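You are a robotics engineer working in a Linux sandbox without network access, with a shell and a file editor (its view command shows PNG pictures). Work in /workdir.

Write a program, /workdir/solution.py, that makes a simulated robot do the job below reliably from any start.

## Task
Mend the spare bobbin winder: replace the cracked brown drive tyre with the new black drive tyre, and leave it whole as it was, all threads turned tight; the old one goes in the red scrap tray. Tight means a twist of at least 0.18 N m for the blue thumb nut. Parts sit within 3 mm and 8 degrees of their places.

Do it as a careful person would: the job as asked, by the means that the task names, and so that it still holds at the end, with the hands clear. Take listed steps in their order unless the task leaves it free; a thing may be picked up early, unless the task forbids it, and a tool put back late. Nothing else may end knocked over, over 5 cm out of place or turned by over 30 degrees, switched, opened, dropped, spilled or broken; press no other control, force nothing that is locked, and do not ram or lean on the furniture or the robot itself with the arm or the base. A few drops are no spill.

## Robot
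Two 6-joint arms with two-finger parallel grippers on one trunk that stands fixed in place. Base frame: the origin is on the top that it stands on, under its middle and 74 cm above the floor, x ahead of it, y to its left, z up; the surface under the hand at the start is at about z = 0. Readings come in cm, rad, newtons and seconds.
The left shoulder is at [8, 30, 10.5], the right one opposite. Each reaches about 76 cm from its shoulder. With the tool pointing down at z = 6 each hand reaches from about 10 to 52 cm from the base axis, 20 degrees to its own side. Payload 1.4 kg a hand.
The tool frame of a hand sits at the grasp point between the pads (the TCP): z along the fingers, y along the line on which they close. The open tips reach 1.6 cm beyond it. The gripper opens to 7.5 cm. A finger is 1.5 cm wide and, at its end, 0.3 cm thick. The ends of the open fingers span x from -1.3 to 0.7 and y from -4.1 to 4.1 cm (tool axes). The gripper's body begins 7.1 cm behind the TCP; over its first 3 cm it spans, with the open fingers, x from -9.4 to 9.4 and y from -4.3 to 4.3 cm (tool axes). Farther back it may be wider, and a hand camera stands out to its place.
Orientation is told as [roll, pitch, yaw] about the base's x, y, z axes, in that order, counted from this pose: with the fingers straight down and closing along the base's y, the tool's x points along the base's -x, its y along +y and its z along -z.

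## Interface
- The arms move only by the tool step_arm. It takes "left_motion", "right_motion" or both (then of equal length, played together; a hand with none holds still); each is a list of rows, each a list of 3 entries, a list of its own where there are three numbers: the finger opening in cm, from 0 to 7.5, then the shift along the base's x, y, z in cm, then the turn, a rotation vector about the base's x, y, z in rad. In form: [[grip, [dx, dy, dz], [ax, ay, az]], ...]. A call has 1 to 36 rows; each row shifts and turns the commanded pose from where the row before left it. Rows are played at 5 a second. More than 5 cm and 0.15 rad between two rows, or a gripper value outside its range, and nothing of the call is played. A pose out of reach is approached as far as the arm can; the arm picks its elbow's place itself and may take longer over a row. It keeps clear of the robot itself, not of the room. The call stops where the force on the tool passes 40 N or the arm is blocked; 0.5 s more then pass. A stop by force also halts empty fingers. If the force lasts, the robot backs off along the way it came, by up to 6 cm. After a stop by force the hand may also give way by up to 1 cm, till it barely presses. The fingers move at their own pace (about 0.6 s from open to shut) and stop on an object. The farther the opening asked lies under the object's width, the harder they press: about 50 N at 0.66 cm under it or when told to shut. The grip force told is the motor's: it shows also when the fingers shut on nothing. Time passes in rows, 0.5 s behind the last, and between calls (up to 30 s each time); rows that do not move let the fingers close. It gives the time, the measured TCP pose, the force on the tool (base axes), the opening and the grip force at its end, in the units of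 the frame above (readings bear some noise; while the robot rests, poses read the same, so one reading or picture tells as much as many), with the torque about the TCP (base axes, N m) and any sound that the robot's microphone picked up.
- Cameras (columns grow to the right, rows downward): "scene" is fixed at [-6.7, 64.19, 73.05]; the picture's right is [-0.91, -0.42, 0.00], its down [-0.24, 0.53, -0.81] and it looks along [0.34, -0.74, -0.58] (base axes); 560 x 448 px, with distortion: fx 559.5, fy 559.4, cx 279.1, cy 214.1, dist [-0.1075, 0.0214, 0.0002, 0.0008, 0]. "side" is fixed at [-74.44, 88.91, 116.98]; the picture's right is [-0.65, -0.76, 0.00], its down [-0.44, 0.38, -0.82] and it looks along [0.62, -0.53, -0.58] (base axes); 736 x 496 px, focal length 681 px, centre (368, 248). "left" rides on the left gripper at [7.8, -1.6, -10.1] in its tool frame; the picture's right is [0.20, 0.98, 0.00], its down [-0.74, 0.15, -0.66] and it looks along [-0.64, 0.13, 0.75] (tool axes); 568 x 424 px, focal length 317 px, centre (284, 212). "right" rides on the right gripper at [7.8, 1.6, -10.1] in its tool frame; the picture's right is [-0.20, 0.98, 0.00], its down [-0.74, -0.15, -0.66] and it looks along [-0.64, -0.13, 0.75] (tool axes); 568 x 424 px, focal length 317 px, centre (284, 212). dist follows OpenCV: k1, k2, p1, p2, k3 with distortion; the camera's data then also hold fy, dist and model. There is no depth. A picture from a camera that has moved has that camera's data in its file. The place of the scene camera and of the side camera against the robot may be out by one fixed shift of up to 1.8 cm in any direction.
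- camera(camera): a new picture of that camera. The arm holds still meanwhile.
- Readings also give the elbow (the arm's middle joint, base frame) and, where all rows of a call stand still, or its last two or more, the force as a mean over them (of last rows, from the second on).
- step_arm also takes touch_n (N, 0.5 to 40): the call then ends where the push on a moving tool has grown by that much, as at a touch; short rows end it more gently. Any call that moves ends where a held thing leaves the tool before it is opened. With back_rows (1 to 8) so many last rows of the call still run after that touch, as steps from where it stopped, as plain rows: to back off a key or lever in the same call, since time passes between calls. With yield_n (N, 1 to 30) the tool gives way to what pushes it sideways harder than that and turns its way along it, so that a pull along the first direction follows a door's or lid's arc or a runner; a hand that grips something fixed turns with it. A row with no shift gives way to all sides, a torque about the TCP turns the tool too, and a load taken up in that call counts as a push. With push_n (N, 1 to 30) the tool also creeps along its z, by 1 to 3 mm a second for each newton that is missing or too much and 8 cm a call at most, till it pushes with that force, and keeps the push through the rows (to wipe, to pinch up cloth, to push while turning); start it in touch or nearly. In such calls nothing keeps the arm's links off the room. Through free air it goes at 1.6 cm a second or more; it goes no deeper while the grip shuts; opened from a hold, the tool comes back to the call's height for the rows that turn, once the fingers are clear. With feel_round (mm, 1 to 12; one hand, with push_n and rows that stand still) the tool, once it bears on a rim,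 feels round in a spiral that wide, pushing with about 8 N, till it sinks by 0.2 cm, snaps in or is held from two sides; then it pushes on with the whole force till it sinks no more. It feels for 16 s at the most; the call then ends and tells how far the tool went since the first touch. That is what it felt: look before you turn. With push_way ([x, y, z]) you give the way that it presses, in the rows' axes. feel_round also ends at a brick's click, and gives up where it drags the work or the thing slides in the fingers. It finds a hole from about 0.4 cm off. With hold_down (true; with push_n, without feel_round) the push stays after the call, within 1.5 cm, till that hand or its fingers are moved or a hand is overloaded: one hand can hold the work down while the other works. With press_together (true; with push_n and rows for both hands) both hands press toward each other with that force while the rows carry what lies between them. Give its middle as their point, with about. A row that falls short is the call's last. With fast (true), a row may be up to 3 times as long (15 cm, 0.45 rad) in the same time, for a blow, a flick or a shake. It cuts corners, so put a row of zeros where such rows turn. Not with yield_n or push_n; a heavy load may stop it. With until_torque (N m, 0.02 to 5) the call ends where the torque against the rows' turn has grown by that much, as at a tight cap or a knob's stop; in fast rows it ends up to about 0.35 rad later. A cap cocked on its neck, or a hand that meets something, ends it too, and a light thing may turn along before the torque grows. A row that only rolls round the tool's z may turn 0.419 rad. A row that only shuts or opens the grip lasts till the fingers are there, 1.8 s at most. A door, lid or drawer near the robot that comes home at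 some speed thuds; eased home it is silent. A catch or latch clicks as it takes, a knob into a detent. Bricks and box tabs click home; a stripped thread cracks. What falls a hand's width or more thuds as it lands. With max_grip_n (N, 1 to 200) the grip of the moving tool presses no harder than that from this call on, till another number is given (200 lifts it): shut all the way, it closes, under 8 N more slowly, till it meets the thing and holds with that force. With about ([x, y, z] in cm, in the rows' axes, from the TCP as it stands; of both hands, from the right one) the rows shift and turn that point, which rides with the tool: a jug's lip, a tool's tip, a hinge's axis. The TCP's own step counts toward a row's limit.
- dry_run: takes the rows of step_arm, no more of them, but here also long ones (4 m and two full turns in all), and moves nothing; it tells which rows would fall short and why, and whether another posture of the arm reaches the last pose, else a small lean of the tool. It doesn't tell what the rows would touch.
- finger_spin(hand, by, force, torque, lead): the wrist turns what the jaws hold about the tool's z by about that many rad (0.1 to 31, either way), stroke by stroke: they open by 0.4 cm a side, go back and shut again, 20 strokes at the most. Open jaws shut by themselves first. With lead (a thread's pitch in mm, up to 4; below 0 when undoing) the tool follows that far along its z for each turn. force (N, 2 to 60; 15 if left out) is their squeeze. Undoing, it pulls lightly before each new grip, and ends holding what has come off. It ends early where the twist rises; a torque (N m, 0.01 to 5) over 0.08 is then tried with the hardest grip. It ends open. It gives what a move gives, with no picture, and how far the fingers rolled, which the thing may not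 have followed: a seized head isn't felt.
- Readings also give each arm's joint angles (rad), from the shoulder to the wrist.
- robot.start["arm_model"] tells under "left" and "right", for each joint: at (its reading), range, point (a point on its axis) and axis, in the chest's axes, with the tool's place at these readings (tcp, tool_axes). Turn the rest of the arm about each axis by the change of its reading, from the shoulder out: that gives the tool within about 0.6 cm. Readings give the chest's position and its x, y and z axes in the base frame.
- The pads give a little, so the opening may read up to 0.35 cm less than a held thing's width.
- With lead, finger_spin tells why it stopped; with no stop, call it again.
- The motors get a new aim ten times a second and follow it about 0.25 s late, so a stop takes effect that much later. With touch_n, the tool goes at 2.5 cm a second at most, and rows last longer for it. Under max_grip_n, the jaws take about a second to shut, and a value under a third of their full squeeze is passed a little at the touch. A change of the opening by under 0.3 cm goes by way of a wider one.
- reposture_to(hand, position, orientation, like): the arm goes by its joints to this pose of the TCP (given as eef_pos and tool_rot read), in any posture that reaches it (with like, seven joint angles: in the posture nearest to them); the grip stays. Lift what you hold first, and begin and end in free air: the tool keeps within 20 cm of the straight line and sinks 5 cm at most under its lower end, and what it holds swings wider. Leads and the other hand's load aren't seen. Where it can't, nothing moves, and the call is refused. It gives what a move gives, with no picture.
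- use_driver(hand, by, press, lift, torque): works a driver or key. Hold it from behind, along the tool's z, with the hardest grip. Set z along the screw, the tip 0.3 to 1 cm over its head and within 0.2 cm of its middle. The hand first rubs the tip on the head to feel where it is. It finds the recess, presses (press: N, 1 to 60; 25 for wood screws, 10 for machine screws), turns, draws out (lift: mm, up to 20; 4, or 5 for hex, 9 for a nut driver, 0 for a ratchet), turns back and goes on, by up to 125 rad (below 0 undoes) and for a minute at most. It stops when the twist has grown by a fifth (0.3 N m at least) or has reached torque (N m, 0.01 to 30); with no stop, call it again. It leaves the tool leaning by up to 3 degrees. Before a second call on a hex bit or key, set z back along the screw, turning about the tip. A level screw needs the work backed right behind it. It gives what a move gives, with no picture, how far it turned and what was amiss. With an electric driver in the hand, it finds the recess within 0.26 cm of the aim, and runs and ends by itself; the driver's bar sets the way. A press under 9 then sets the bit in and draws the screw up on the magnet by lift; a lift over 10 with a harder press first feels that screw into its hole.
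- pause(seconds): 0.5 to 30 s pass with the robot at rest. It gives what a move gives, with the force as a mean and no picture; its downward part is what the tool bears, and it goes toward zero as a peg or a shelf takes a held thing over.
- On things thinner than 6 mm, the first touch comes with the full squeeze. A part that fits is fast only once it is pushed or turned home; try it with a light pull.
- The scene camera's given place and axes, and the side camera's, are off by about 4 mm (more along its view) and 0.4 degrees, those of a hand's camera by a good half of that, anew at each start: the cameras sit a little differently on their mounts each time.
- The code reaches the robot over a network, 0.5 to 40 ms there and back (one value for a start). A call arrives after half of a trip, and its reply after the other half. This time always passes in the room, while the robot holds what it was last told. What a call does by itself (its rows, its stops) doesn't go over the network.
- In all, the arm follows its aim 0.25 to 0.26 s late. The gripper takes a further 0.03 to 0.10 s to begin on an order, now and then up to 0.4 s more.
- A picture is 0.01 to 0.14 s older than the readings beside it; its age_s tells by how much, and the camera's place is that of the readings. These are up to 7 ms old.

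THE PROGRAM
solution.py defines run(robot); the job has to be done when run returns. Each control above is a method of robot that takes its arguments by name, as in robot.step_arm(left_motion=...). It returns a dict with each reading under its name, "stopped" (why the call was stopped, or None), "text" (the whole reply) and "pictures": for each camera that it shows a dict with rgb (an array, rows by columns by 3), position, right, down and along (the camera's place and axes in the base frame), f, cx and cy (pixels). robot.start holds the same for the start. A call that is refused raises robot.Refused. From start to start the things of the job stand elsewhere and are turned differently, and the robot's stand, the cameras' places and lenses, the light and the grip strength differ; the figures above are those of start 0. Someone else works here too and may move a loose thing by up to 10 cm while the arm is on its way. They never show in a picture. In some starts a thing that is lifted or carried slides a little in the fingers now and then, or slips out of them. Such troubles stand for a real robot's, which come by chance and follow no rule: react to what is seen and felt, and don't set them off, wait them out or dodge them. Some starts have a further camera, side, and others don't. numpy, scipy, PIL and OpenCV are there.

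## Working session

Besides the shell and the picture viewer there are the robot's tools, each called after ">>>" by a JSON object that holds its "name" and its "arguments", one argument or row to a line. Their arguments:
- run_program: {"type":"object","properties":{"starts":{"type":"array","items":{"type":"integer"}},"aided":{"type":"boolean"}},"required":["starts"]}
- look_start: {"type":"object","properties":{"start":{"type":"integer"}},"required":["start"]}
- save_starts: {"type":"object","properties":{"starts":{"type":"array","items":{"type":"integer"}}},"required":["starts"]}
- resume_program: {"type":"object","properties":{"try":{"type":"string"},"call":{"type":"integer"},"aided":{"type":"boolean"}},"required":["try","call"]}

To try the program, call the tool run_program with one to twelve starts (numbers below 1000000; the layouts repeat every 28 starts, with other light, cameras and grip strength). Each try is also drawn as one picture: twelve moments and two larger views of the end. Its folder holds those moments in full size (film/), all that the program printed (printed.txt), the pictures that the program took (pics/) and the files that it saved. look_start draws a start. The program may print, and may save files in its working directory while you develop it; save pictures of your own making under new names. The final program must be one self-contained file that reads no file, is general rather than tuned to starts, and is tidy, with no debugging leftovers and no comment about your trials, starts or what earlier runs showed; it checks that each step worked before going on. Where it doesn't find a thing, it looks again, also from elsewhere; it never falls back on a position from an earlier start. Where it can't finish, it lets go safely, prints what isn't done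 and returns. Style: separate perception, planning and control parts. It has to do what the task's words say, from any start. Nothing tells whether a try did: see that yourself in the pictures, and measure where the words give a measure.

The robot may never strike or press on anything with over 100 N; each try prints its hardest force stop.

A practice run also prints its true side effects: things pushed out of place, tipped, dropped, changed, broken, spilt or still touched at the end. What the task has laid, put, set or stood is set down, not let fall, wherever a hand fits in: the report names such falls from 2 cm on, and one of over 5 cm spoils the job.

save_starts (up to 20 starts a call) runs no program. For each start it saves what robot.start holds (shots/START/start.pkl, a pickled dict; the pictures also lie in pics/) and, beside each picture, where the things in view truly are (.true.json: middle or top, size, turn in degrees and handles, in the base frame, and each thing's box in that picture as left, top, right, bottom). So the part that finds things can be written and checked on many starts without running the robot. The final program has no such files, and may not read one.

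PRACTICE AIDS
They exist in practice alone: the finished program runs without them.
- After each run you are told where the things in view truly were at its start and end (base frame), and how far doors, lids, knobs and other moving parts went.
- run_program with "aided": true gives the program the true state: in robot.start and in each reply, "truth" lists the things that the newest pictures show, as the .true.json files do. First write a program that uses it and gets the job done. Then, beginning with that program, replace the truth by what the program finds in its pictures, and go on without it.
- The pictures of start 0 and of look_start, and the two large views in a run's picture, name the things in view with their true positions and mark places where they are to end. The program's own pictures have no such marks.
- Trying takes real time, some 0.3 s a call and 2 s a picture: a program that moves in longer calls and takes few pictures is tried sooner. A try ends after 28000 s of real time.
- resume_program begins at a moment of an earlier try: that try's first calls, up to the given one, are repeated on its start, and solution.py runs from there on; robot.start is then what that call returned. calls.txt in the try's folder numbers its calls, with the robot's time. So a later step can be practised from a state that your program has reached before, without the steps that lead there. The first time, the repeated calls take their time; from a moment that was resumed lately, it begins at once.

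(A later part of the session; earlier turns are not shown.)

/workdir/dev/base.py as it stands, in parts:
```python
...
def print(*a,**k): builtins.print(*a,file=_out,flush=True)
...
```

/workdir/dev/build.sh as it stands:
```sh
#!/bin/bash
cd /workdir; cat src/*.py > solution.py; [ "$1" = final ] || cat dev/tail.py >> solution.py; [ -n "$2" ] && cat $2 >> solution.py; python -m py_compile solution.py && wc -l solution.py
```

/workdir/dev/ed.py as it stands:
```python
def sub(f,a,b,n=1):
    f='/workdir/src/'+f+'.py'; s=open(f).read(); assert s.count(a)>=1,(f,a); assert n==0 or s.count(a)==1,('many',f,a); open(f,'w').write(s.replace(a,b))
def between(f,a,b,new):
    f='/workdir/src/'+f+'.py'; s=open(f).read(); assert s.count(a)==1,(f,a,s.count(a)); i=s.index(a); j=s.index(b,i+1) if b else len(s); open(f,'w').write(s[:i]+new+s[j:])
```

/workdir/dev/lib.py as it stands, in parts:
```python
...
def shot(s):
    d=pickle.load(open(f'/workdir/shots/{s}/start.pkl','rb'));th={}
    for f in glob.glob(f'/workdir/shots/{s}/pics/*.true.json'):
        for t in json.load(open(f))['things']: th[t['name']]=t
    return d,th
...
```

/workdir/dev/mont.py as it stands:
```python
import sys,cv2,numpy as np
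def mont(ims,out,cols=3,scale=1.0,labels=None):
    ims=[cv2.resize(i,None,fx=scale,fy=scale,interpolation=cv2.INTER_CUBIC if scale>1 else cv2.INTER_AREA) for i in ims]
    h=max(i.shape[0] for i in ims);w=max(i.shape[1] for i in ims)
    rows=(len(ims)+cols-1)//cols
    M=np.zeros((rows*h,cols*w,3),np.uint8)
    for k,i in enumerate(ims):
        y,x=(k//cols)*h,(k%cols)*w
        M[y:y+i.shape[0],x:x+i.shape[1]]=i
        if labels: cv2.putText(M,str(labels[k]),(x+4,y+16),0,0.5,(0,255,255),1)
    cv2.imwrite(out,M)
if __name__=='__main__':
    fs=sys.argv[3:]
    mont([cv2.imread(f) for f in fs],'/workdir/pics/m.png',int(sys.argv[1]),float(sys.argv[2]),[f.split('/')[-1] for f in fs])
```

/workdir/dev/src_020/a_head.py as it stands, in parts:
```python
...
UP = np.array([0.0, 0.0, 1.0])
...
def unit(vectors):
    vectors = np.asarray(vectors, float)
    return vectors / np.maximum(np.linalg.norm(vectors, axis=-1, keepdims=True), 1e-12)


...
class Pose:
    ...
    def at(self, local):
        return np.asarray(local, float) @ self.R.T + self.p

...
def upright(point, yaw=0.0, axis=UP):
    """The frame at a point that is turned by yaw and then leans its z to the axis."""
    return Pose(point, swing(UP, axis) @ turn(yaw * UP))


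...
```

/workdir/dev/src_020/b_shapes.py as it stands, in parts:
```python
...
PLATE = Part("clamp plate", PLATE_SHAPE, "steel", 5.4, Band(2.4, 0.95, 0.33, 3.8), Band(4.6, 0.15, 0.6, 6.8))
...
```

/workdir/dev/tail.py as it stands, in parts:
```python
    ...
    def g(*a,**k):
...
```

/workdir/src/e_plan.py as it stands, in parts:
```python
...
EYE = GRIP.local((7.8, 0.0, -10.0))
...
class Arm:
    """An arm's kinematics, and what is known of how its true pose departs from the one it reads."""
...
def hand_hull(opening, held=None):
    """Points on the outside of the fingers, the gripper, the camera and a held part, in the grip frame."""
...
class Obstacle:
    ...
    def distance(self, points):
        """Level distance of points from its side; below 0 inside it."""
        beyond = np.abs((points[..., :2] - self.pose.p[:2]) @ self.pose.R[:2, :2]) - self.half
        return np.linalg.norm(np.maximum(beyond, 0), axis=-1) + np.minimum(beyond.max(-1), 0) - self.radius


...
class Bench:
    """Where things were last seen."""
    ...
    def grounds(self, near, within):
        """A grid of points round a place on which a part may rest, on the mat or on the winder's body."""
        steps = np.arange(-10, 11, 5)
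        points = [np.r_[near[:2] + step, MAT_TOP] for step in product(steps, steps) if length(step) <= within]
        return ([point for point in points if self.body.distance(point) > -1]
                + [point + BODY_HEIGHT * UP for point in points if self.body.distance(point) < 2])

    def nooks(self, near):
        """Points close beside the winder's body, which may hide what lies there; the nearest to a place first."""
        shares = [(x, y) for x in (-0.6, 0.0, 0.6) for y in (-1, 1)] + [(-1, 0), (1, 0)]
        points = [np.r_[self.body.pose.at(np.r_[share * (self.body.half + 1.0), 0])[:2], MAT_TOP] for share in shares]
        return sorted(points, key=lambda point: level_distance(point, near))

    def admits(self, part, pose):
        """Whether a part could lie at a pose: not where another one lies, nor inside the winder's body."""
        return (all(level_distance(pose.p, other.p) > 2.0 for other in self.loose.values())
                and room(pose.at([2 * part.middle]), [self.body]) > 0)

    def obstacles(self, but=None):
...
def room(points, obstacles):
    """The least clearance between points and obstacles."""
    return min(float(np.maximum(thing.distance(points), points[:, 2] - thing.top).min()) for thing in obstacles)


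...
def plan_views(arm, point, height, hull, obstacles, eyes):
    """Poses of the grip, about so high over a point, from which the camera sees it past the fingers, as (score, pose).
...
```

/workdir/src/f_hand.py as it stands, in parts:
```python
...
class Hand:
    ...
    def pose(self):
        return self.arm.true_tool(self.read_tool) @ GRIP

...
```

>>> {"name": "run_program", "arguments": {
  "starts": [14,25,2,4,19,24],
  "aided": true
}}

```text
start 14: the program ran to its end; ended at 17 s after 23 calls; force stops 0; side effects: none; picture: runs/021_start14/film.png
truly, at the start (base frame, cm): spare winder body middle [24.8, 3.8, 5.6], turned -59.0 degrees; black drive tyre middle [11.7, 5.7, 1.6], turned 113.0 degrees; clamp plate middle [23.6, 5.7, 7.3], turned -59.0 degrees; brass collar middle [23.6, 5.7, 8.5], turned -59.0 degrees; blue thumb nut middle [23.6, 5.7, 9.9], turned -59.0 degrees; cracked brown drive tyre middle [23.6, 5.7, 6.0], turned -59.0 degrees; scrap tray top [37.1, -14.6, 1.6], turned -83.0 degrees; tension knob middle [37.2, 28.6, 2.2], turned -90.0 degrees; tension knob middle [43.4, 28.6, 2.2], turned -90.0 degrees; red cone spring middle [37.2, 35.0, 2.9], turned -90.0 degrees; yellow cone spring middle [43.4, 35.0, 2.9], turned -90.0 degrees; tension knob middle [31.0, 28.6, 2.2], turned -90.0 degrees; green cone spring middle [31.0, 35.0, 2.9], turned -90.0 degrees; black release collar middle [37.2, 41.4, 2.4], turned -90.0 degrees; black release collar middle [43.4, 41.4, 2.4], turned -90.0 degrees; black release collar middle [31.0, 41.4, 2.4], turned -90.0 degrees
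truly, at the end (base frame, cm): spare winder body middle [24.8, 3.8, 5.6], turned -59.0 degrees; black drive tyre middle [11.7, 5.7, 1.6], turned 113.0 degrees; clamp plate middle [23.6, 5.7, 7.3], turned -59.0 degrees; brass collar middle [23.6, 5.7, 8.5], turned -59.0 degrees; blue thumb nut middle [23.6, 5.7, 9.9], turned -59.0 degrees; cracked brown drive tyre middle [23.6, 5.7, 6.0], turned -59.0 degrees; scrap tray top [37.1, -14.6, 1.6], turned -83.0 degrees; tension knob middle [37.2, 28.6, 2.2], turned -90.0 degrees; tension knob middle [43.4, 28.6, 2.2], turned -90.0 degrees; red cone spring middle [37.2, 35.0, 2.9], turned -90.0 degrees; yellow cone spring middle [43.4, 35.0, 2.9], turned -90.0 degrees; tension knob middle [31.0, 28.6, 2.2], turned -90.0 degrees; green cone spring middle [31.0, 35.0, 2.9], turned -90.0 degrees; black release collar middle [37.2, 41.4, 2.4], turned -90.0 degrees; black release collar middle [43.4, 41.4, 2.4], turned -90.0 degrees; black release collar middle [31.0, 41.4, 2.4], turned -90.0 degrees
Not done: look round the bench; take off the blue thumb nut; take off the brass collar; take off the clamp plate; lay the old tyre in the scrap tray; fit the new black tyre; fit the clamp plate; fit the brass collar; do up the thumb nut
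p.at(EYE), 20), obstacles) < 0
            ~~~~^^^^^^^^^^^^^^^^^^^^^^^^^^^^^^^^^^^^^^^^^^^^^^^^^^^^^^
  File "solution.py", line 991, in room
    return min(float(np.maximum(thing.distance(points), points[:, 2] - thing.top).min()) for thing in obstacles)
ValueError: min() iterable argument is empty

calls 23 clock 17 real 21

start 25: the program ran to its end; ended at 17 s after 23 calls; force stops 0; side effects: none; picture: runs/021_start25/film.png
truly, at the start (base frame, cm): spare winder body middle [34.0, 1.9, 5.6], turned -101.0 degrees; black drive tyre middle [25.1, 9.8, 1.8], turned -93.0 degrees; clamp plate middle [34.4, 4.1, 7.3], turned -101.0 degrees; brass collar middle [34.4, 4.1, 8.5], turned -101.0 degrees; blue thumb nut middle [34.4, 4.1, 9.9], turned -101.0 degrees; cracked brown drive tyre middle [34.4, 4.1, 6.0], turned -101.0 degrees; scrap tray top [24.8, -15.9, 1.6], turned -71.0 degrees; red cone spring middle [42.2, 30.0, 2.9], turned -90.0 degrees; green cone spring middle [36.0, 30.0, 2.9], turned -90.0 degrees; tension knob middle [42.2, 23.6, 2.2], turned -90.0 degrees; tension knob middle [36.0, 23.6, 2.2], turned -90.0 degrees; black release collar middle [42.2, 36.4, 2.4], turned -90.0 degrees; black release collar middle [36.0, 36.4, 2.4], turned -90.0 degrees; yellow cone spring middle [48.4, 30.0, 2.9], turned -90.0 degrees; tension knob middle [48.4, 23.6, 2.2], turned -90.0 degrees; black release collar middle [48.4, 36.4, 2.4], turned -90.0 degrees
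truly, at the end (base frame, cm): spare winder body middle [34.0, 1.9, 5.6], turned -101.0 degrees; black drive tyre middle [25.1, 9.8, 1.8], turned -93.0 degrees; clamp plate middle [34.4, 4.1, 7.3], turned -101.0 degrees; brass collar middle [34.4, 4.1, 8.5], turned -101.0 degrees; blue thumb nut middle [34.4, 4.1, 9.9], turned -101.0 degrees; cracked brown drive tyre middle [34.4, 4.1, 6.0], turned -101.0 degrees; scrap tray top [24.8, -15.9, 1.6], turned -71.0 degrees; red cone spring middle [42.2, 30.0, 2.9], turned -90.0 degrees; green cone spring middle [36.0, 30.0, 2.9], turned -90.0 degrees; tension knob middle [42.2, 23.6, 2.2], turned -90.0 degrees; tension knob middle [36.0, 23.6, 2.2], turned -90.0 degrees; black release collar middle [42.2, 36.4, 2.4], turned -90.0 degrees; black release collar middle [36.0, 36.4, 2.4], turned -90.0 degrees; yellow cone spring middle [48.4, 30.0, 2.9], turned -90.0 degrees; tension knob middle [48.4, 23.6, 2.2], turned -90.0 degrees; black release collar middle [48.4, 36.4, 2.4], turned -90.0 degrees
Not done: look round the bench; take off the blue thumb nut; take off the brass collar; take off the clamp plate; lay the old tyre in the scrap tray; fit the new black tyre; fit the clamp plate; fit the brass collar; do up the thumb nut
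p.at(EYE), 20), obstacles) < 0
            ~~~~^^^^^^^^^^^^^^^^^^^^^^^^^^^^^^^^^^^^^^^^^^^^^^^^^^^^^^
  File "solution.py", line 991, in room
    return min(float(np.maximum(thing.distance(points), points[:, 2] - thing.top).min()) for thing in obstacles)
ValueError: min() iterable argument is empty

calls 23 clock 17 real 22

start 2: the program ran to its end; ended at 17 s after 23 calls; force stops 0; side effects: none; picture: runs/021_start2/film.png
truly, at the start (base frame, cm): spare winder body middle [35.5, 4.1, 5.6], turned -139.0 degrees; black drive tyre middle [18.9, -15.5, 1.8], turned 68.0 degrees; clamp plate middle [37.1, 5.5, 7.3], turned -139.0 degrees; blue thumb nut middle [37.1, 5.5, 9.9], turned -139.0 degrees; cracked brown drive tyre middle [37.1, 5.5, 6.0], turned -139.0 degrees; scrap tray top [32.7, -14.7, 1.6], turned -161.0 degrees; red cone spring middle [42.2, 30.0, 2.9], turned -90.0 degrees; green cone spring middle [36.0, 30.0, 2.9], turned -90.0 degrees; tension knob middle [42.2, 23.6, 2.2], turned -90.0 degrees; tension knob middle [36.0, 23.6, 2.2], turned -90.0 degrees; black release collar middle [42.2, 36.4, 2.4], turned -90.0 degrees; black release collar middle [36.0, 36.4, 2.4], turned -90.0 degrees; yellow cone spring middle [48.4, 30.0, 2.9], turned -90.0 degrees; tension knob middle [48.4, 23.6, 2.2], turned -90.0 degrees; black release collar middle [48.4, 36.4, 2.4], turned -90.0 degrees; tension unit kit board middle [36.0, 39.6, 1.3], turned -90.0 degrees
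truly, at the end (base frame, cm): spare winder body middle [35.5, 4.1, 5.6], turned -139.0 degrees; black drive tyre middle [18.9, -15.5, 1.8], turned 68.0 degrees; clamp plate middle [37.1, 5.5, 7.3], turned -139.0 degrees; blue thumb nut middle [37.1, 5.5, 9.9], turned -139.0 degrees; cracked brown drive tyre middle [37.1, 5.5, 6.0], turned -139.0 degrees; scrap tray top [32.7, -14.7, 1.6], turned -161.0 degrees; red cone spring middle [42.2, 30.0, 2.9], turned -90.0 degrees; green cone spring middle [36.0, 30.0, 2.9], turned -90.0 degrees; tension knob middle [42.2, 23.6, 2.2], turned -90.0 degrees; tension knob middle [36.0, 23.6, 2.2], turned -90.0 degrees; black release collar middle [42.2, 36.4, 2.4], turned -90.0 degrees; black release collar middle [36.0, 36.4, 2.4], turned -90.0 degrees; yellow cone spring middle [48.4, 30.0, 2.9], turned -90.0 degrees; tension knob middle [48.4, 23.6, 2.2], turned -90.0 degrees; black release collar middle [48.4, 36.4, 2.4], turned -90.0 degrees; tension unit kit board middle [36.0, 39.6, 1.3], turned -90.0 degrees
Not done: look round the bench; take off the blue thumb nut; take off the brass collar; take off the clamp plate; lay the old tyre in the scrap tray; fit the new black tyre; fit the clamp plate; fit the brass collar; do up the thumb nut
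p.at(EYE), 20), obstacles) < 0
            ~~~~^^^^^^^^^^^^^^^^^^^^^^^^^^^^^^^^^^^^^^^^^^^^^^^^^^^^^^
  File "solution.py", line 991, in room
    return min(float(np.maximum(thing.distance(points), points[:, 2] - thing.top).min()) for thing in obstacles)
ValueError: min() iterable argument is empty

calls 23 clock 17 real 22

start 4: the program ran to its end; ended at 18 s after 23 calls; force stops 0; side effects: none; picture: runs/021_start4/film.png
truly, at the start (base frame, cm): spare winder body middle [24.0, 4.5, 5.6], turned -83.0 degrees; black drive tyre middle [21.7, -16.1, 1.8], turned 125.0 degrees; clamp plate middle [23.8, 6.7, 7.3], turned -83.0 degrees; brass collar middle [23.8, 6.7, 8.5], turned -83.0 degrees; blue thumb nut middle [23.8, 6.7, 9.9], turned -83.0 degrees; cracked brown drive tyre middle [23.8, 6.7, 6.0], turned -83.0 degrees; scrap tray top [36.1, -10.1, 1.6], turned 97.0 degrees; red cone spring middle [42.2, 30.0, 2.9], turned -90.0 degrees; green cone spring middle [36.0, 30.0, 2.9], turned -90.0 degrees; tension knob middle [42.2, 23.6, 2.2], turned -90.0 degrees; tension knob middle [36.0, 23.6, 2.2], turned -90.0 degrees; black release collar middle [42.2, 36.4, 2.4], turned -90.0 degrees; black release collar middle [36.0, 36.4, 2.4], turned -90.0 degrees; yellow cone spring middle [48.4, 30.0, 2.9], turned -90.0 degrees; tension knob middle [48.4, 23.6, 2.2], turned -90.0 degrees; black release collar middle [48.4, 36.4, 2.4], turned -90.0 degrees
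truly, at the end (base frame, cm): spare winder body middle [24.0, 4.5, 5.6], turned -83.0 degrees; black drive tyre middle [21.7, -16.1, 1.8], turned 125.0 degrees; clamp plate middle [23.8, 6.7, 7.3], turned -83.0 degrees; brass collar middle [23.8, 6.7, 8.5], turned -83.0 degrees; blue thumb nut middle [23.8, 6.7, 9.9], turned -83.0 degrees; cracked brown drive tyre middle [23.8, 6.7, 6.0], turned -83.0 degrees; scrap tray top [36.1, -10.1, 1.6], turned 97.0 degrees; red cone spring middle [42.2, 30.0, 2.9], turned -90.0 degrees; green cone spring middle [36.0, 30.0, 2.9], turned -90.0 degrees; tension knob middle [42.2, 23.6, 2.2], turned -90.0 degrees; tension knob middle [36.0, 23.6, 2.2], turned -90.0 degrees; black release collar middle [42.2, 36.4, 2.4], turned -90.0 degrees; black release collar middle [36.0, 36.4, 2.4], turned -90.0 degrees; yellow cone spring middle [48.4, 30.0, 2.9], turned -90.0 degrees; tension knob middle [48.4, 23.6, 2.2], turned -90.0 degrees; black release collar middle [48.4, 36.4, 2.4], turned -90.0 degrees
Not done: look round the bench; take off the blue thumb nut; take off the brass collar; take off the clamp plate; lay the old tyre in the scrap tray; fit the new black tyre; fit the clamp plate; fit the brass collar; do up the thumb nut
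p.at(EYE), 20), obstacles) < 0
            ~~~~^^^^^^^^^^^^^^^^^^^^^^^^^^^^^^^^^^^^^^^^^^^^^^^^^^^^^^
  File "solution.py", line 991, in room
    return min(float(np.maximum(thing.distance(points), points[:, 2] - thing.top).min()) for thing in obstacles)
ValueError: min() iterable argument is empty

calls 23 clock 18 real 23

start 19: the program ran to its end; ended at 18 s after 23 calls; force stops 0; side effects: none; picture: runs/021_start19/film.png
truly, at the start (base frame, cm): spare winder body middle [29.4, 2.7, 5.6], turned -105.0 degrees; black drive tyre middle [22.9, -14.1, 1.8], turned -42.0 degrees; clamp plate middle [30.0, 4.9, 7.3], turned -105.0 degrees; brass collar middle [30.0, 4.9, 8.5], turned -105.0 degrees; blue thumb nut middle [30.0, 4.9, 9.9], turned -105.0 degrees; cracked brown drive tyre middle [30.0, 4.9, 6.0], turned -105.0 degrees; scrap tray top [40.1, -18.4, 1.6], turned -80.0 degrees; red cone spring middle [42.2, 30.0, 2.9], turned -90.0 degrees; green cone spring middle [36.0, 30.0, 2.9], turned -90.0 degrees; tension knob middle [42.2, 23.6, 2.2], turned -90.0 degrees; tension knob middle [36.0, 23.6, 2.2], turned -90.0 degrees; black release collar middle [42.2, 36.4, 2.4], turned -90.0 degrees; black release collar middle [36.0, 36.4, 2.4], turned -90.0 degrees; yellow cone spring middle [48.4, 30.0, 2.9], turned -90.0 degrees; tension knob middle [48.4, 23.6, 2.2], turned -90.0 degrees; black release collar middle [48.4, 36.4, 2.4], turned -90.0 degrees
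truly, at the end (base frame, cm): spare winder body middle [29.4, 2.7, 5.6], turned -105.0 degrees; black drive tyre middle [22.9, -14.1, 1.8], turned -42.0 degrees; clamp plate middle [30.0, 4.9, 7.3], turned -105.0 degrees; brass collar middle [30.0, 4.9, 8.5], turned -105.0 degrees; blue thumb nut middle [30.0, 4.9, 9.9], turned -105.0 degrees; cracked brown drive tyre middle [30.0, 4.9, 6.0], turned -105.0 degrees; scrap tray top [40.1, -18.4, 1.6], turned -80.0 degrees; red cone spring middle [42.2, 30.0, 2.9], turned -90.0 degrees; green cone spring middle [36.0, 30.0, 2.9], turned -90.0 degrees; tension knob middle [42.2, 23.6, 2.2], turned -90.0 degrees; tension knob middle [36.0, 23.6, 2.2], turned -90.0 degrees; black release collar middle [42.2, 36.4, 2.4], turned -90.0 degrees; black release collar middle [36.0, 36.4, 2.4], turned -90.0 degrees; yellow cone spring middle [48.4, 30.0, 2.9], turned -90.0 degrees; tension knob middle [48.4, 23.6, 2.2], turned -90.0 degrees; black release collar middle [48.4, 36.4, 2.4], turned -90.0 degrees
Not done: look round the bench; take off the blue thumb nut; take off the brass collar; take off the clamp plate; lay the old tyre in the scrap tray; fit the new black tyre; fit the clamp plate; fit the brass collar; do up the thumb nut
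p.at(EYE), 20), obstacles) < 0
            ~~~~^^^^^^^^^^^^^^^^^^^^^^^^^^^^^^^^^^^^^^^^^^^^^^^^^^^^^^
  File "solution.py", line 991, in room
    return min(float(np.maximum(thing.distance(points), points[:, 2] - thing.top).min()) for thing in obstacles)
ValueError: min() iterable argument is empty

calls 23 clock 18 real 21

start 24: the program ran to its end; ended at 17 s after 23 calls; force stops 0; side effects: none; picture: runs/021_start24/film.png
truly, at the start (base frame, cm): spare winder body middle [37.2, 6.3, 5.6], turned -81.0 degrees; black drive tyre middle [25.4, 11.6, 1.8], turned -179.0 degrees; clamp plate middle [36.9, 8.5, 7.3], turned -81.0 degrees; blue thumb nut middle [36.9, 8.5, 9.9], turned -81.0 degrees; cracked brown drive tyre middle [36.9, 8.5, 6.0], turned -81.0 degrees; scrap tray top [35.8, -12.0, 1.6], turned 110.0 degrees; red cone spring middle [42.2, 30.0, 2.9], turned -90.0 degrees; green cone spring middle [36.0, 30.0, 2.9], turned -90.0 degrees; tension knob middle [42.2, 23.6, 2.2], turned -90.0 degrees; tension knob middle [36.0, 23.6, 2.2], turned -90.0 degrees; black release collar middle [42.2, 36.4, 2.4], turned -90.0 degrees; black release collar middle [36.0, 36.4, 2.4], turned -90.0 degrees; yellow cone spring middle [48.4, 30.0, 2.9], turned -90.0 degrees; tension knob middle [48.4, 23.6, 2.2], turned -90.0 degrees; black release collar middle [48.4, 36.4, 2.4], turned -90.0 degrees; tension unit kit board middle [36.0, 39.6, 1.3], turned -90.0 degrees
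truly, at the end (base frame, cm): spare winder body middle [37.2, 6.3, 5.6], turned -81.0 degrees; black drive tyre middle [25.4, 11.6, 1.8], turned -179.0 degrees; clamp plate middle [36.9, 8.5, 7.3], turned -81.0 degrees; blue thumb nut middle [36.9, 8.5, 9.9], turned -81.0 degrees; cracked brown drive tyre middle [36.9, 8.5, 6.0], turned -81.0 degrees; scrap tray top [35.8, -12.0, 1.6], turned 110.0 degrees; red cone spring middle [42.2, 30.0, 2.9], turned -90.0 degrees; green cone spring middle [36.0, 30.0, 2.9], turned -90.0 degrees; tension knob middle [42.2, 23.6, 2.2], turned -90.0 degrees; tension knob middle [36.0, 23.6, 2.2], turned -90.0 degrees; black release collar middle [42.2, 36.4, 2.4], turned -90.0 degrees; black release collar middle [36.0, 36.4, 2.4], turned -90.0 degrees; yellow cone spring middle [48.4, 30.0, 2.9], turned -90.0 degrees; tension knob middle [48.4, 23.6, 2.2], turned -90.0 degrees; black release collar middle [48.4, 36.4, 2.4], turned -90.0 degrees; tension unit base middle [27.2, 29.4, 4.5], turned -90.0 degrees
Not done: look round the bench; take off the blue thumb nut; take off the brass collar; take off the clamp plate; lay the old tyre in the scrap tray; fit the new black tyre; fit the clamp plate; fit the brass collar; do up the thumb nut
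p.at(EYE), 20), obstacles) < 0
            ~~~~^^^^^^^^^^^^^^^^^^^^^^^^^^^^^^^^^^^^^^^^^^^^^^^^^^^^^^
  File "solution.py", line 991, in room
    return min(float(np.maximum(thing.distance(points), points[:, 2] - thing.top).min()) for thing in obstacles)
ValueError: min() iterable argument is empty

calls 23 clock 17 real 21
```

```bash
cd /workdir && cat > /tmp/e.py <<'EOF'
exec(open('/workdir/dev/ed.py').read())
sub('e_plan',"    return min(float(np.maximum(thing.distance(points), points[:, 2] - thing.top).min()) for thing in obstacles)",
"    return min([np.inf] + [np.maximum(thing.distance(points), points[:, 2] - thing.top).min() for thing in obstacles])")
EOF
python /tmp/e.py; dev/build.sh dev dev/x_drop.py; python - <<'EOF'
exec(open('/workdir/dev/lib.py').read())
d,th=shot(25); a=Arm(d['arm_model']['left'],np.array(d['chest position']))
print(len(plan_views(a,np.array([30,4,7.]),7,hand_hull(7.5),[],[])))
b=Bench(); b.winder=upright([34.4,4.1,1.2],-1.76); n=b.nooks(np.array([35,4,3.])); print(n)
print(b.admits(PLATE,upright((39.32,3.19,3.48),0,unit((-.883,.25,-.4)))),b.admits(PLATE,upright((39.16,3.35,3.19),0,unit((.909,-.187,.37)))), b.admits(PLATE,upright((33,0,5.6),0,unit((0.01,0,-1)))))
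for p in n[:5]: print([ (round(s,1),g.at(EYE)) for s,g in sorted(plan_views(a,p,9,hand_hull(7.5),b.obstacles(),[]),key=lambda x:-x[0])[:1]], len(b.grounds(p,4.9)))
EOF
```

```text
2228 solution.py
18
[array([39.14,  0.97,  1.2 ]), array([40.03,  5.6 ,  1.2 ]), array([35.47,  9.66,  1.2 ]), array([28.84,  2.95,  1.2 ]), array([29.72,  7.57,  1.2 ]), array([38.26, -3.65,  1.2 ]), array([27.95, -1.68,  1.2 ]), array([32.51, -5.75,  1.2 ])]
False True False
[(np.float64(4.8), array([33.99, 11.6 , 21.78]))] 2
[(np.float64(5.2), array([42.96, 17.03, 19.93]))] 2
[(np.float64(6.2), array([29.13, 19.63, 19.93]))] 2
[(np.float64(6.3), array([18.31,  8.29, 19.93]))] 2
[(np.float64(6.7), array([21.14, 15.68, 19.93]))] 2
```

```bash
cd /workdir && cat > /tmp/e.py <<'EOF'
exec(open('/workdir/dev/ed.py').read())
sub('e_plan',"room(pose.at([2 * part.middle]), [self.body]) > 0","room(pose.at([2 * part.middle]) + 1.2 * UP, [self.body]) > 0")
EOF
python /tmp/e.py; dev/build.sh dev dev/x_drop.py
```

```text
2228 solution.py
```

>>> {"name": "run_program", "arguments": {
  "starts": [14,25,4,24],
  "aided": true
}}

```text
start 14: the program ran to its end; ended at 1127 s after 760 calls; force stops 0; side effects: none; picture: runs/022_start14/film.png
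truly, at the start (base frame, cm): spare winder body middle [24.8, 3.8, 5.6], turned -59.0 degrees; black drive tyre middle [11.7, 5.7, 1.6], turned 113.0 degrees; clamp plate middle [23.6, 5.7, 7.3], turned -59.0 degrees; brass collar middle [23.6, 5.7, 8.5], turned -59.0 degrees; blue thumb nut middle [23.6, 5.7, 9.9], turned -59.0 degrees; cracked brown drive tyre middle [23.6, 5.7, 6.0], turned -59.0 degrees; scrap tray top [37.1, -14.6, 1.6], turned -83.0 degrees; tension knob middle [37.2, 28.6, 2.2], turned -90.0 degrees; tension knob middle [43.4, 28.6, 2.2], turned -90.0 degrees; red cone spring middle [37.2, 35.0, 2.9], turned -90.0 degrees; yellow cone spring middle [43.4, 35.0, 2.9], turned -90.0 degrees; tension knob middle [31.0, 28.6, 2.2], turned -90.0 degrees; green cone spring middle [31.0, 35.0, 2.9], turned -90.0 degrees; black release collar middle [37.2, 41.4, 2.4], turned -90.0 degrees; black release collar middle [43.4, 41.4, 2.4], turned -90.0 degrees; black release collar middle [31.0, 41.4, 2.4], turned -90.0 degrees
truly, at the end (base frame, cm): spare winder body middle [24.8, 3.8, 5.6], turned -59.0 degrees; black drive tyre middle [23.7, 5.7, 6.0], turned -90.0 degrees; clamp plate middle [23.7, 5.7, 7.3], turned -153.0 degrees; brass collar middle [23.7, 5.7, 8.5], turned -63.0 degrees; blue thumb nut middle [23.6, 5.7, 9.9], turned -28.0 degrees; cracked brown drive tyre middle [36.8, -14.5, 2.2], turned -108.0 degrees; scrap tray top [37.1, -14.5, 1.6], turned -83.0 degrees; tension knob middle [37.2, 28.6, 2.2], turned -90.0 degrees; tension knob middle [43.4, 28.6, 2.2], turned -90.0 degrees; red cone spring middle [37.2, 35.0, 2.9], turned -90.0 degrees; yellow cone spring middle [43.4, 35.0, 2.9], turned -90.0 degrees; tension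 knob middle [31.0, 28.6, 2.2], turned -90.0 degrees; green cone spring middle [31.0, 35.0, 2.9], turned -90.0 degrees; black release collar middle [37.2, 41.4, 2.4], turned -90.0 degrees; black release collar middle [43.4, 41.4, 2.4], turned -90.0 degrees; black release collar middle [31.0, 41.4, 2.4], turned -90.0 degrees
take off the clamp plate: the clamp plate slipped out of the fingers
lay the old tyre in the scrap tray: the cracked brown tyre slipped out of the fingers
lay the old tyre in the scrap tray: the tray isn't where it was
fit the clamp plate: the clamp plate slipped out of the fingers
fit the clamp plate: the clamp plate slipped out of the fingers
fit the clamp plate: the clamp plate isn't where it was
do up the thumb nut: the blue thumb nut slipped out of the fingers
The winder is mended.
calls 760 clock 1127 real 1789

start 25: the program ran to its end; ended at 735 s after 481 calls; force stops 0; side effects: none; picture: runs/022_start25/film.png
truly, at the start (base frame, cm): spare winder body middle [34.0, 1.9, 5.6], turned -101.0 degrees; black drive tyre middle [25.1, 9.8, 1.8], turned -93.0 degrees; clamp plate middle [34.4, 4.1, 7.3], turned -101.0 degrees; brass collar middle [34.4, 4.1, 8.5], turned -101.0 degrees; blue thumb nut middle [34.4, 4.1, 9.9], turned -101.0 degrees; cracked brown drive tyre middle [34.4, 4.1, 6.0], turned -101.0 degrees; scrap tray top [24.8, -15.9, 1.6], turned -71.0 degrees; red cone spring middle [42.2, 30.0, 2.9], turned -90.0 degrees; green cone spring middle [36.0, 30.0, 2.9], turned -90.0 degrees; tension knob middle [42.2, 23.6, 2.2], turned -90.0 degrees; tension knob middle [36.0, 23.6, 2.2], turned -90.0 degrees; black release collar middle [42.2, 36.4, 2.4], turned -90.0 degrees; black release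 collar middle [36.0, 36.4, 2.4], turned -90.0 degrees; yellow cone spring middle [48.4, 30.0, 2.9], turned -90.0 degrees; tension knob middle [48.4, 23.6, 2.2], turned -90.0 degrees; black release collar middle [48.4, 36.4, 2.4], turned -90.0 degrees
truly, at the end (base frame, cm): spare winder body middle [34.0, 1.9, 5.6], turned -101.0 degrees; black drive tyre middle [34.4, 4.0, 6.0], turned -90.0 degrees; clamp plate middle [27.0, -1.8, 2.4], turned -154.0 degrees; brass collar middle [24.0, 4.1, 1.8], turned -166.0 degrees; blue thumb nut middle [46.8, 7.7, 2.0], turned -93.0 degrees; cracked brown drive tyre middle [25.4, -16.1, 2.2], turned -77.0 degrees; scrap tray top [24.8, -15.9, 1.6], turned -71.0 degrees; red cone spring middle [42.2, 30.0, 2.9], turned -90.0 degrees; green cone spring middle [36.0, 30.0, 2.9], turned -90.0 degrees; tension knob middle [42.2, 23.6, 2.2], turned -90.0 degrees; tension knob middle [36.0, 23.6, 2.2], turned -90.0 degrees; black release collar middle [42.2, 36.4, 2.4], turned -90.0 degrees; black release collar middle [36.0, 36.4, 2.4], turned -90.0 degrees; yellow cone spring middle [48.4, 30.0, 2.9], turned -90.0 degrees; tension knob middle [48.4, 23.6, 2.2], turned -90.0 degrees; black release collar middle [48.4, 36.4, 2.4], turned -90.0 degrees
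take off the blue thumb nut: the blue thumb nut slipped out of the fingers
take off the clamp plate: the clamp plate slipped out of the fingers
fit the clamp plate: the clamp plate slipped out of the fingers
fit the clamp plate: the clamp plate lies where the left hand can't get at it
fit the clamp plate: the clamp plate isn't where it was
fit the clamp plate: the clamp plate isn't where it was
fit the clamp plate: the clamp plate isn't where it was
fit the clamp plate: the clamp plate isn't where it was
Not done: fit the clamp plate; fit the brass collar; do up the thumb nut
calls 481 clock 735 real 1172

start 4: the program ran to its end; ended at 809 s after 589 calls; force stops 0; side effects: none; picture: runs/022_start4/film.png
truly, at the start (base frame, cm): spare winder body middle [24.0, 4.5, 5.6], turned -83.0 degrees; black drive tyre middle [21.7, -16.1, 1.8], turned 125.0 degrees; clamp plate middle [23.8, 6.7, 7.3], turned -83.0 degrees; brass collar middle [23.8, 6.7, 8.5], turned -83.0 degrees; blue thumb nut middle [23.8, 6.7, 9.9], turned -83.0 degrees; cracked brown drive tyre middle [23.8, 6.7, 6.0], turned -83.0 degrees; scrap tray top [36.1, -10.1, 1.6], turned 97.0 degrees; red cone spring middle [42.2, 30.0, 2.9], turned -90.0 degrees; green cone spring middle [36.0, 30.0, 2.9], turned -90.0 degrees; tension knob middle [42.2, 23.6, 2.2], turned -90.0 degrees; tension knob middle [36.0, 23.6, 2.2], turned -90.0 degrees; black release collar middle [42.2, 36.4, 2.4], turned -90.0 degrees; black release collar middle [36.0, 36.4, 2.4], turned -90.0 degrees; yellow cone spring middle [48.4, 30.0, 2.9], turned -90.0 degrees; tension knob middle [48.4, 23.6, 2.2], turned -90.0 degrees; black release collar middle [48.4, 36.4, 2.4], turned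 -90.0 degrees
truly, at the end (base frame, cm): spare winder body middle [24.0, 4.5, 5.6], turned -83.0 degrees; black drive tyre middle [23.7, 6.7, 6.0], turned 124.0 degrees; clamp plate middle [23.7, 6.7, 7.3], turned -66.0 degrees; brass collar middle [23.7, 6.7, 8.5], turned -126.0 degrees; blue thumb nut middle [23.8, 6.7, 9.9], turned -103.0 degrees; cracked brown drive tyre middle [35.9, -10.2, 2.2], turned -39.0 degrees; scrap tray top [36.1, -10.1, 1.6], turned 97.0 degrees; red cone spring middle [42.2, 30.0, 2.9], turned -90.0 degrees; green cone spring middle [36.0, 30.0, 2.9], turned -90.0 degrees; tension knob middle [42.2, 23.6, 2.2], turned -90.0 degrees; tension knob middle [36.0, 23.6, 2.2], turned -90.0 degrees; black release collar middle [42.2, 36.4, 2.4], turned -90.0 degrees; black release collar middle [36.0, 36.4, 2.4], turned -90.0 degrees; yellow cone spring middle [48.4, 30.0, 2.9], turned -90.0 degrees; tension knob middle [48.4, 23.6, 2.2], turned -90.0 degrees; black release collar middle [48.4, 36.4, 2.4], turned -90.0 degrees
take off the clamp plate: the clamp plate slipped out of the fingers
fit the clamp plate: the clamp plate slipped out of the fingers
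fit the clamp plate: the clamp plate isn't where it was
fit the brass collar: the brass collar slipped out of the fingers
The winder is mended.
calls 589 clock 809 real 1390

start 24: the program ran to its end; ended at 1156 s after 907 calls; force stops 0; side effects: none; picture: runs/022_start24/film.png
truly, at the start (base frame, cm): spare winder body middle [37.2, 6.3, 5.6], turned -81.0 degrees; black drive tyre middle [25.4, 11.6, 1.8], turned -179.0 degrees; clamp plate middle [36.9, 8.5, 7.3], turned -81.0 degrees; blue thumb nut middle [36.9, 8.5, 9.9], turned -81.0 degrees; cracked brown drive tyre middle [36.9, 8.5, 6.0], turned -81.0 degrees; scrap tray top [35.8, -12.0, 1.6], turned 110.0 degrees; red cone spring middle [42.2, 30.0, 2.9], turned -90.0 degrees; green cone spring middle [36.0, 30.0, 2.9], turned -90.0 degrees; tension knob middle [42.2, 23.6, 2.2], turned -90.0 degrees; tension knob middle [36.0, 23.6, 2.2], turned -90.0 degrees; black release collar middle [42.2, 36.4, 2.4], turned -90.0 degrees; black release collar middle [36.0, 36.4, 2.4], turned -90.0 degrees; yellow cone spring middle [48.4, 30.0, 2.9], turned -90.0 degrees; tension knob middle [48.4, 23.6, 2.2], turned -90.0 degrees; black release collar middle [48.4, 36.4, 2.4], turned -90.0 degrees; tension unit kit board middle [36.0, 39.6, 1.3], turned -90.0 degrees
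truly, at the end (base frame, cm): spare winder body middle [37.2, 6.3, 5.6], turned -80.0 degrees; black drive tyre middle [36.9, 8.5, 6.0], turned 156.0 degrees; clamp plate middle [36.9, 8.5, 7.3], turned -18.0 degrees; brass collar middle [36.8, 8.5, 8.6], turned -28.0 degrees; blue thumb nut middle [24.9, 1.7, 2.0], turned -136.0 degrees; cracked brown drive tyre middle [35.9, -12.2, 2.2], turned -66.0 degrees; scrap tray top [35.8, -12.0, 1.6], turned 110.0 degrees; red cone spring middle [42.2, 30.0, 2.9], turned -90.0 degrees; green cone spring middle [36.0, 30.0, 2.9], turned -90.0 degrees; tension knob middle [42.2, 23.6, 2.2], turned -90.0 degrees; tension knob middle [36.0, 23.6, 2.2], turned -90.0 degrees; black release collar middle [42.2, 36.4, 2.4], turned -90.0 degrees; black release collar middle [36.0, 36.4, 2.4], turned -90.0 degrees; yellow cone spring middle [48.4, 30.0, 2.9], turned -90.0 degrees; tension knob middle [48.4, 23.6, 2.2], turned -90.0 degrees; tension unit kit board middle [36.0, 39.6, 1.3], turned -90.0 degrees
take off the blue thumb nut: the blue thumb nut slipped out of the fingers
take off the blue thumb nut: the blue thumb nut isn't between the fingers
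take off the brass collar: the brass collar slipped out of the fingers
take off the clamp plate: the clamp plate slipped out of the fingers
fit the clamp plate: the clamp plate slipped out of the fingers
do up the thumb nut: the blue thumb nut isn't between the fingers
do up the thumb nut: the blue thumb nut isn't between the fingers
do up the thumb nut: the blue thumb nut isn't between the fingers
do up the thumb nut: the blue thumb nut isn't between the fingers
do up the thumb nut: the thumb nut doesn't take on its thread
do up the thumb nut: the thumb nut doesn't take on its thread
Not done: do up the thumb nut
calls 907 clock 1156 real 1856
```

```bash
cd /workdir; ls; wc -l src/*; cat dev/build.sh; ls runs | tail -8
```

```text
__pycache__
dev
pics
runs
shots
solution.py
src
start0
summ.py
   122 src/a_head.py
   190 src/b_shapes.py
   268 src/c_view.py
   213 src/d_find.py
   336 src/e_plan.py
   248 src/f_hand.py
   747 src/g_job.py
  2124 total
#!/bin/bash
cd /workdir; cat src/*.py > solution.py; [ "$1" = final ] || cat dev/tail.py >> solution.py; [ -n "$2" ] && cat $2 >> solution.py; python -m py_compile solution.py && wc -l solution.py
021_start2
021_start24
021_start25
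021_start4
022_start14
022_start24
022_start25
022_start4
```

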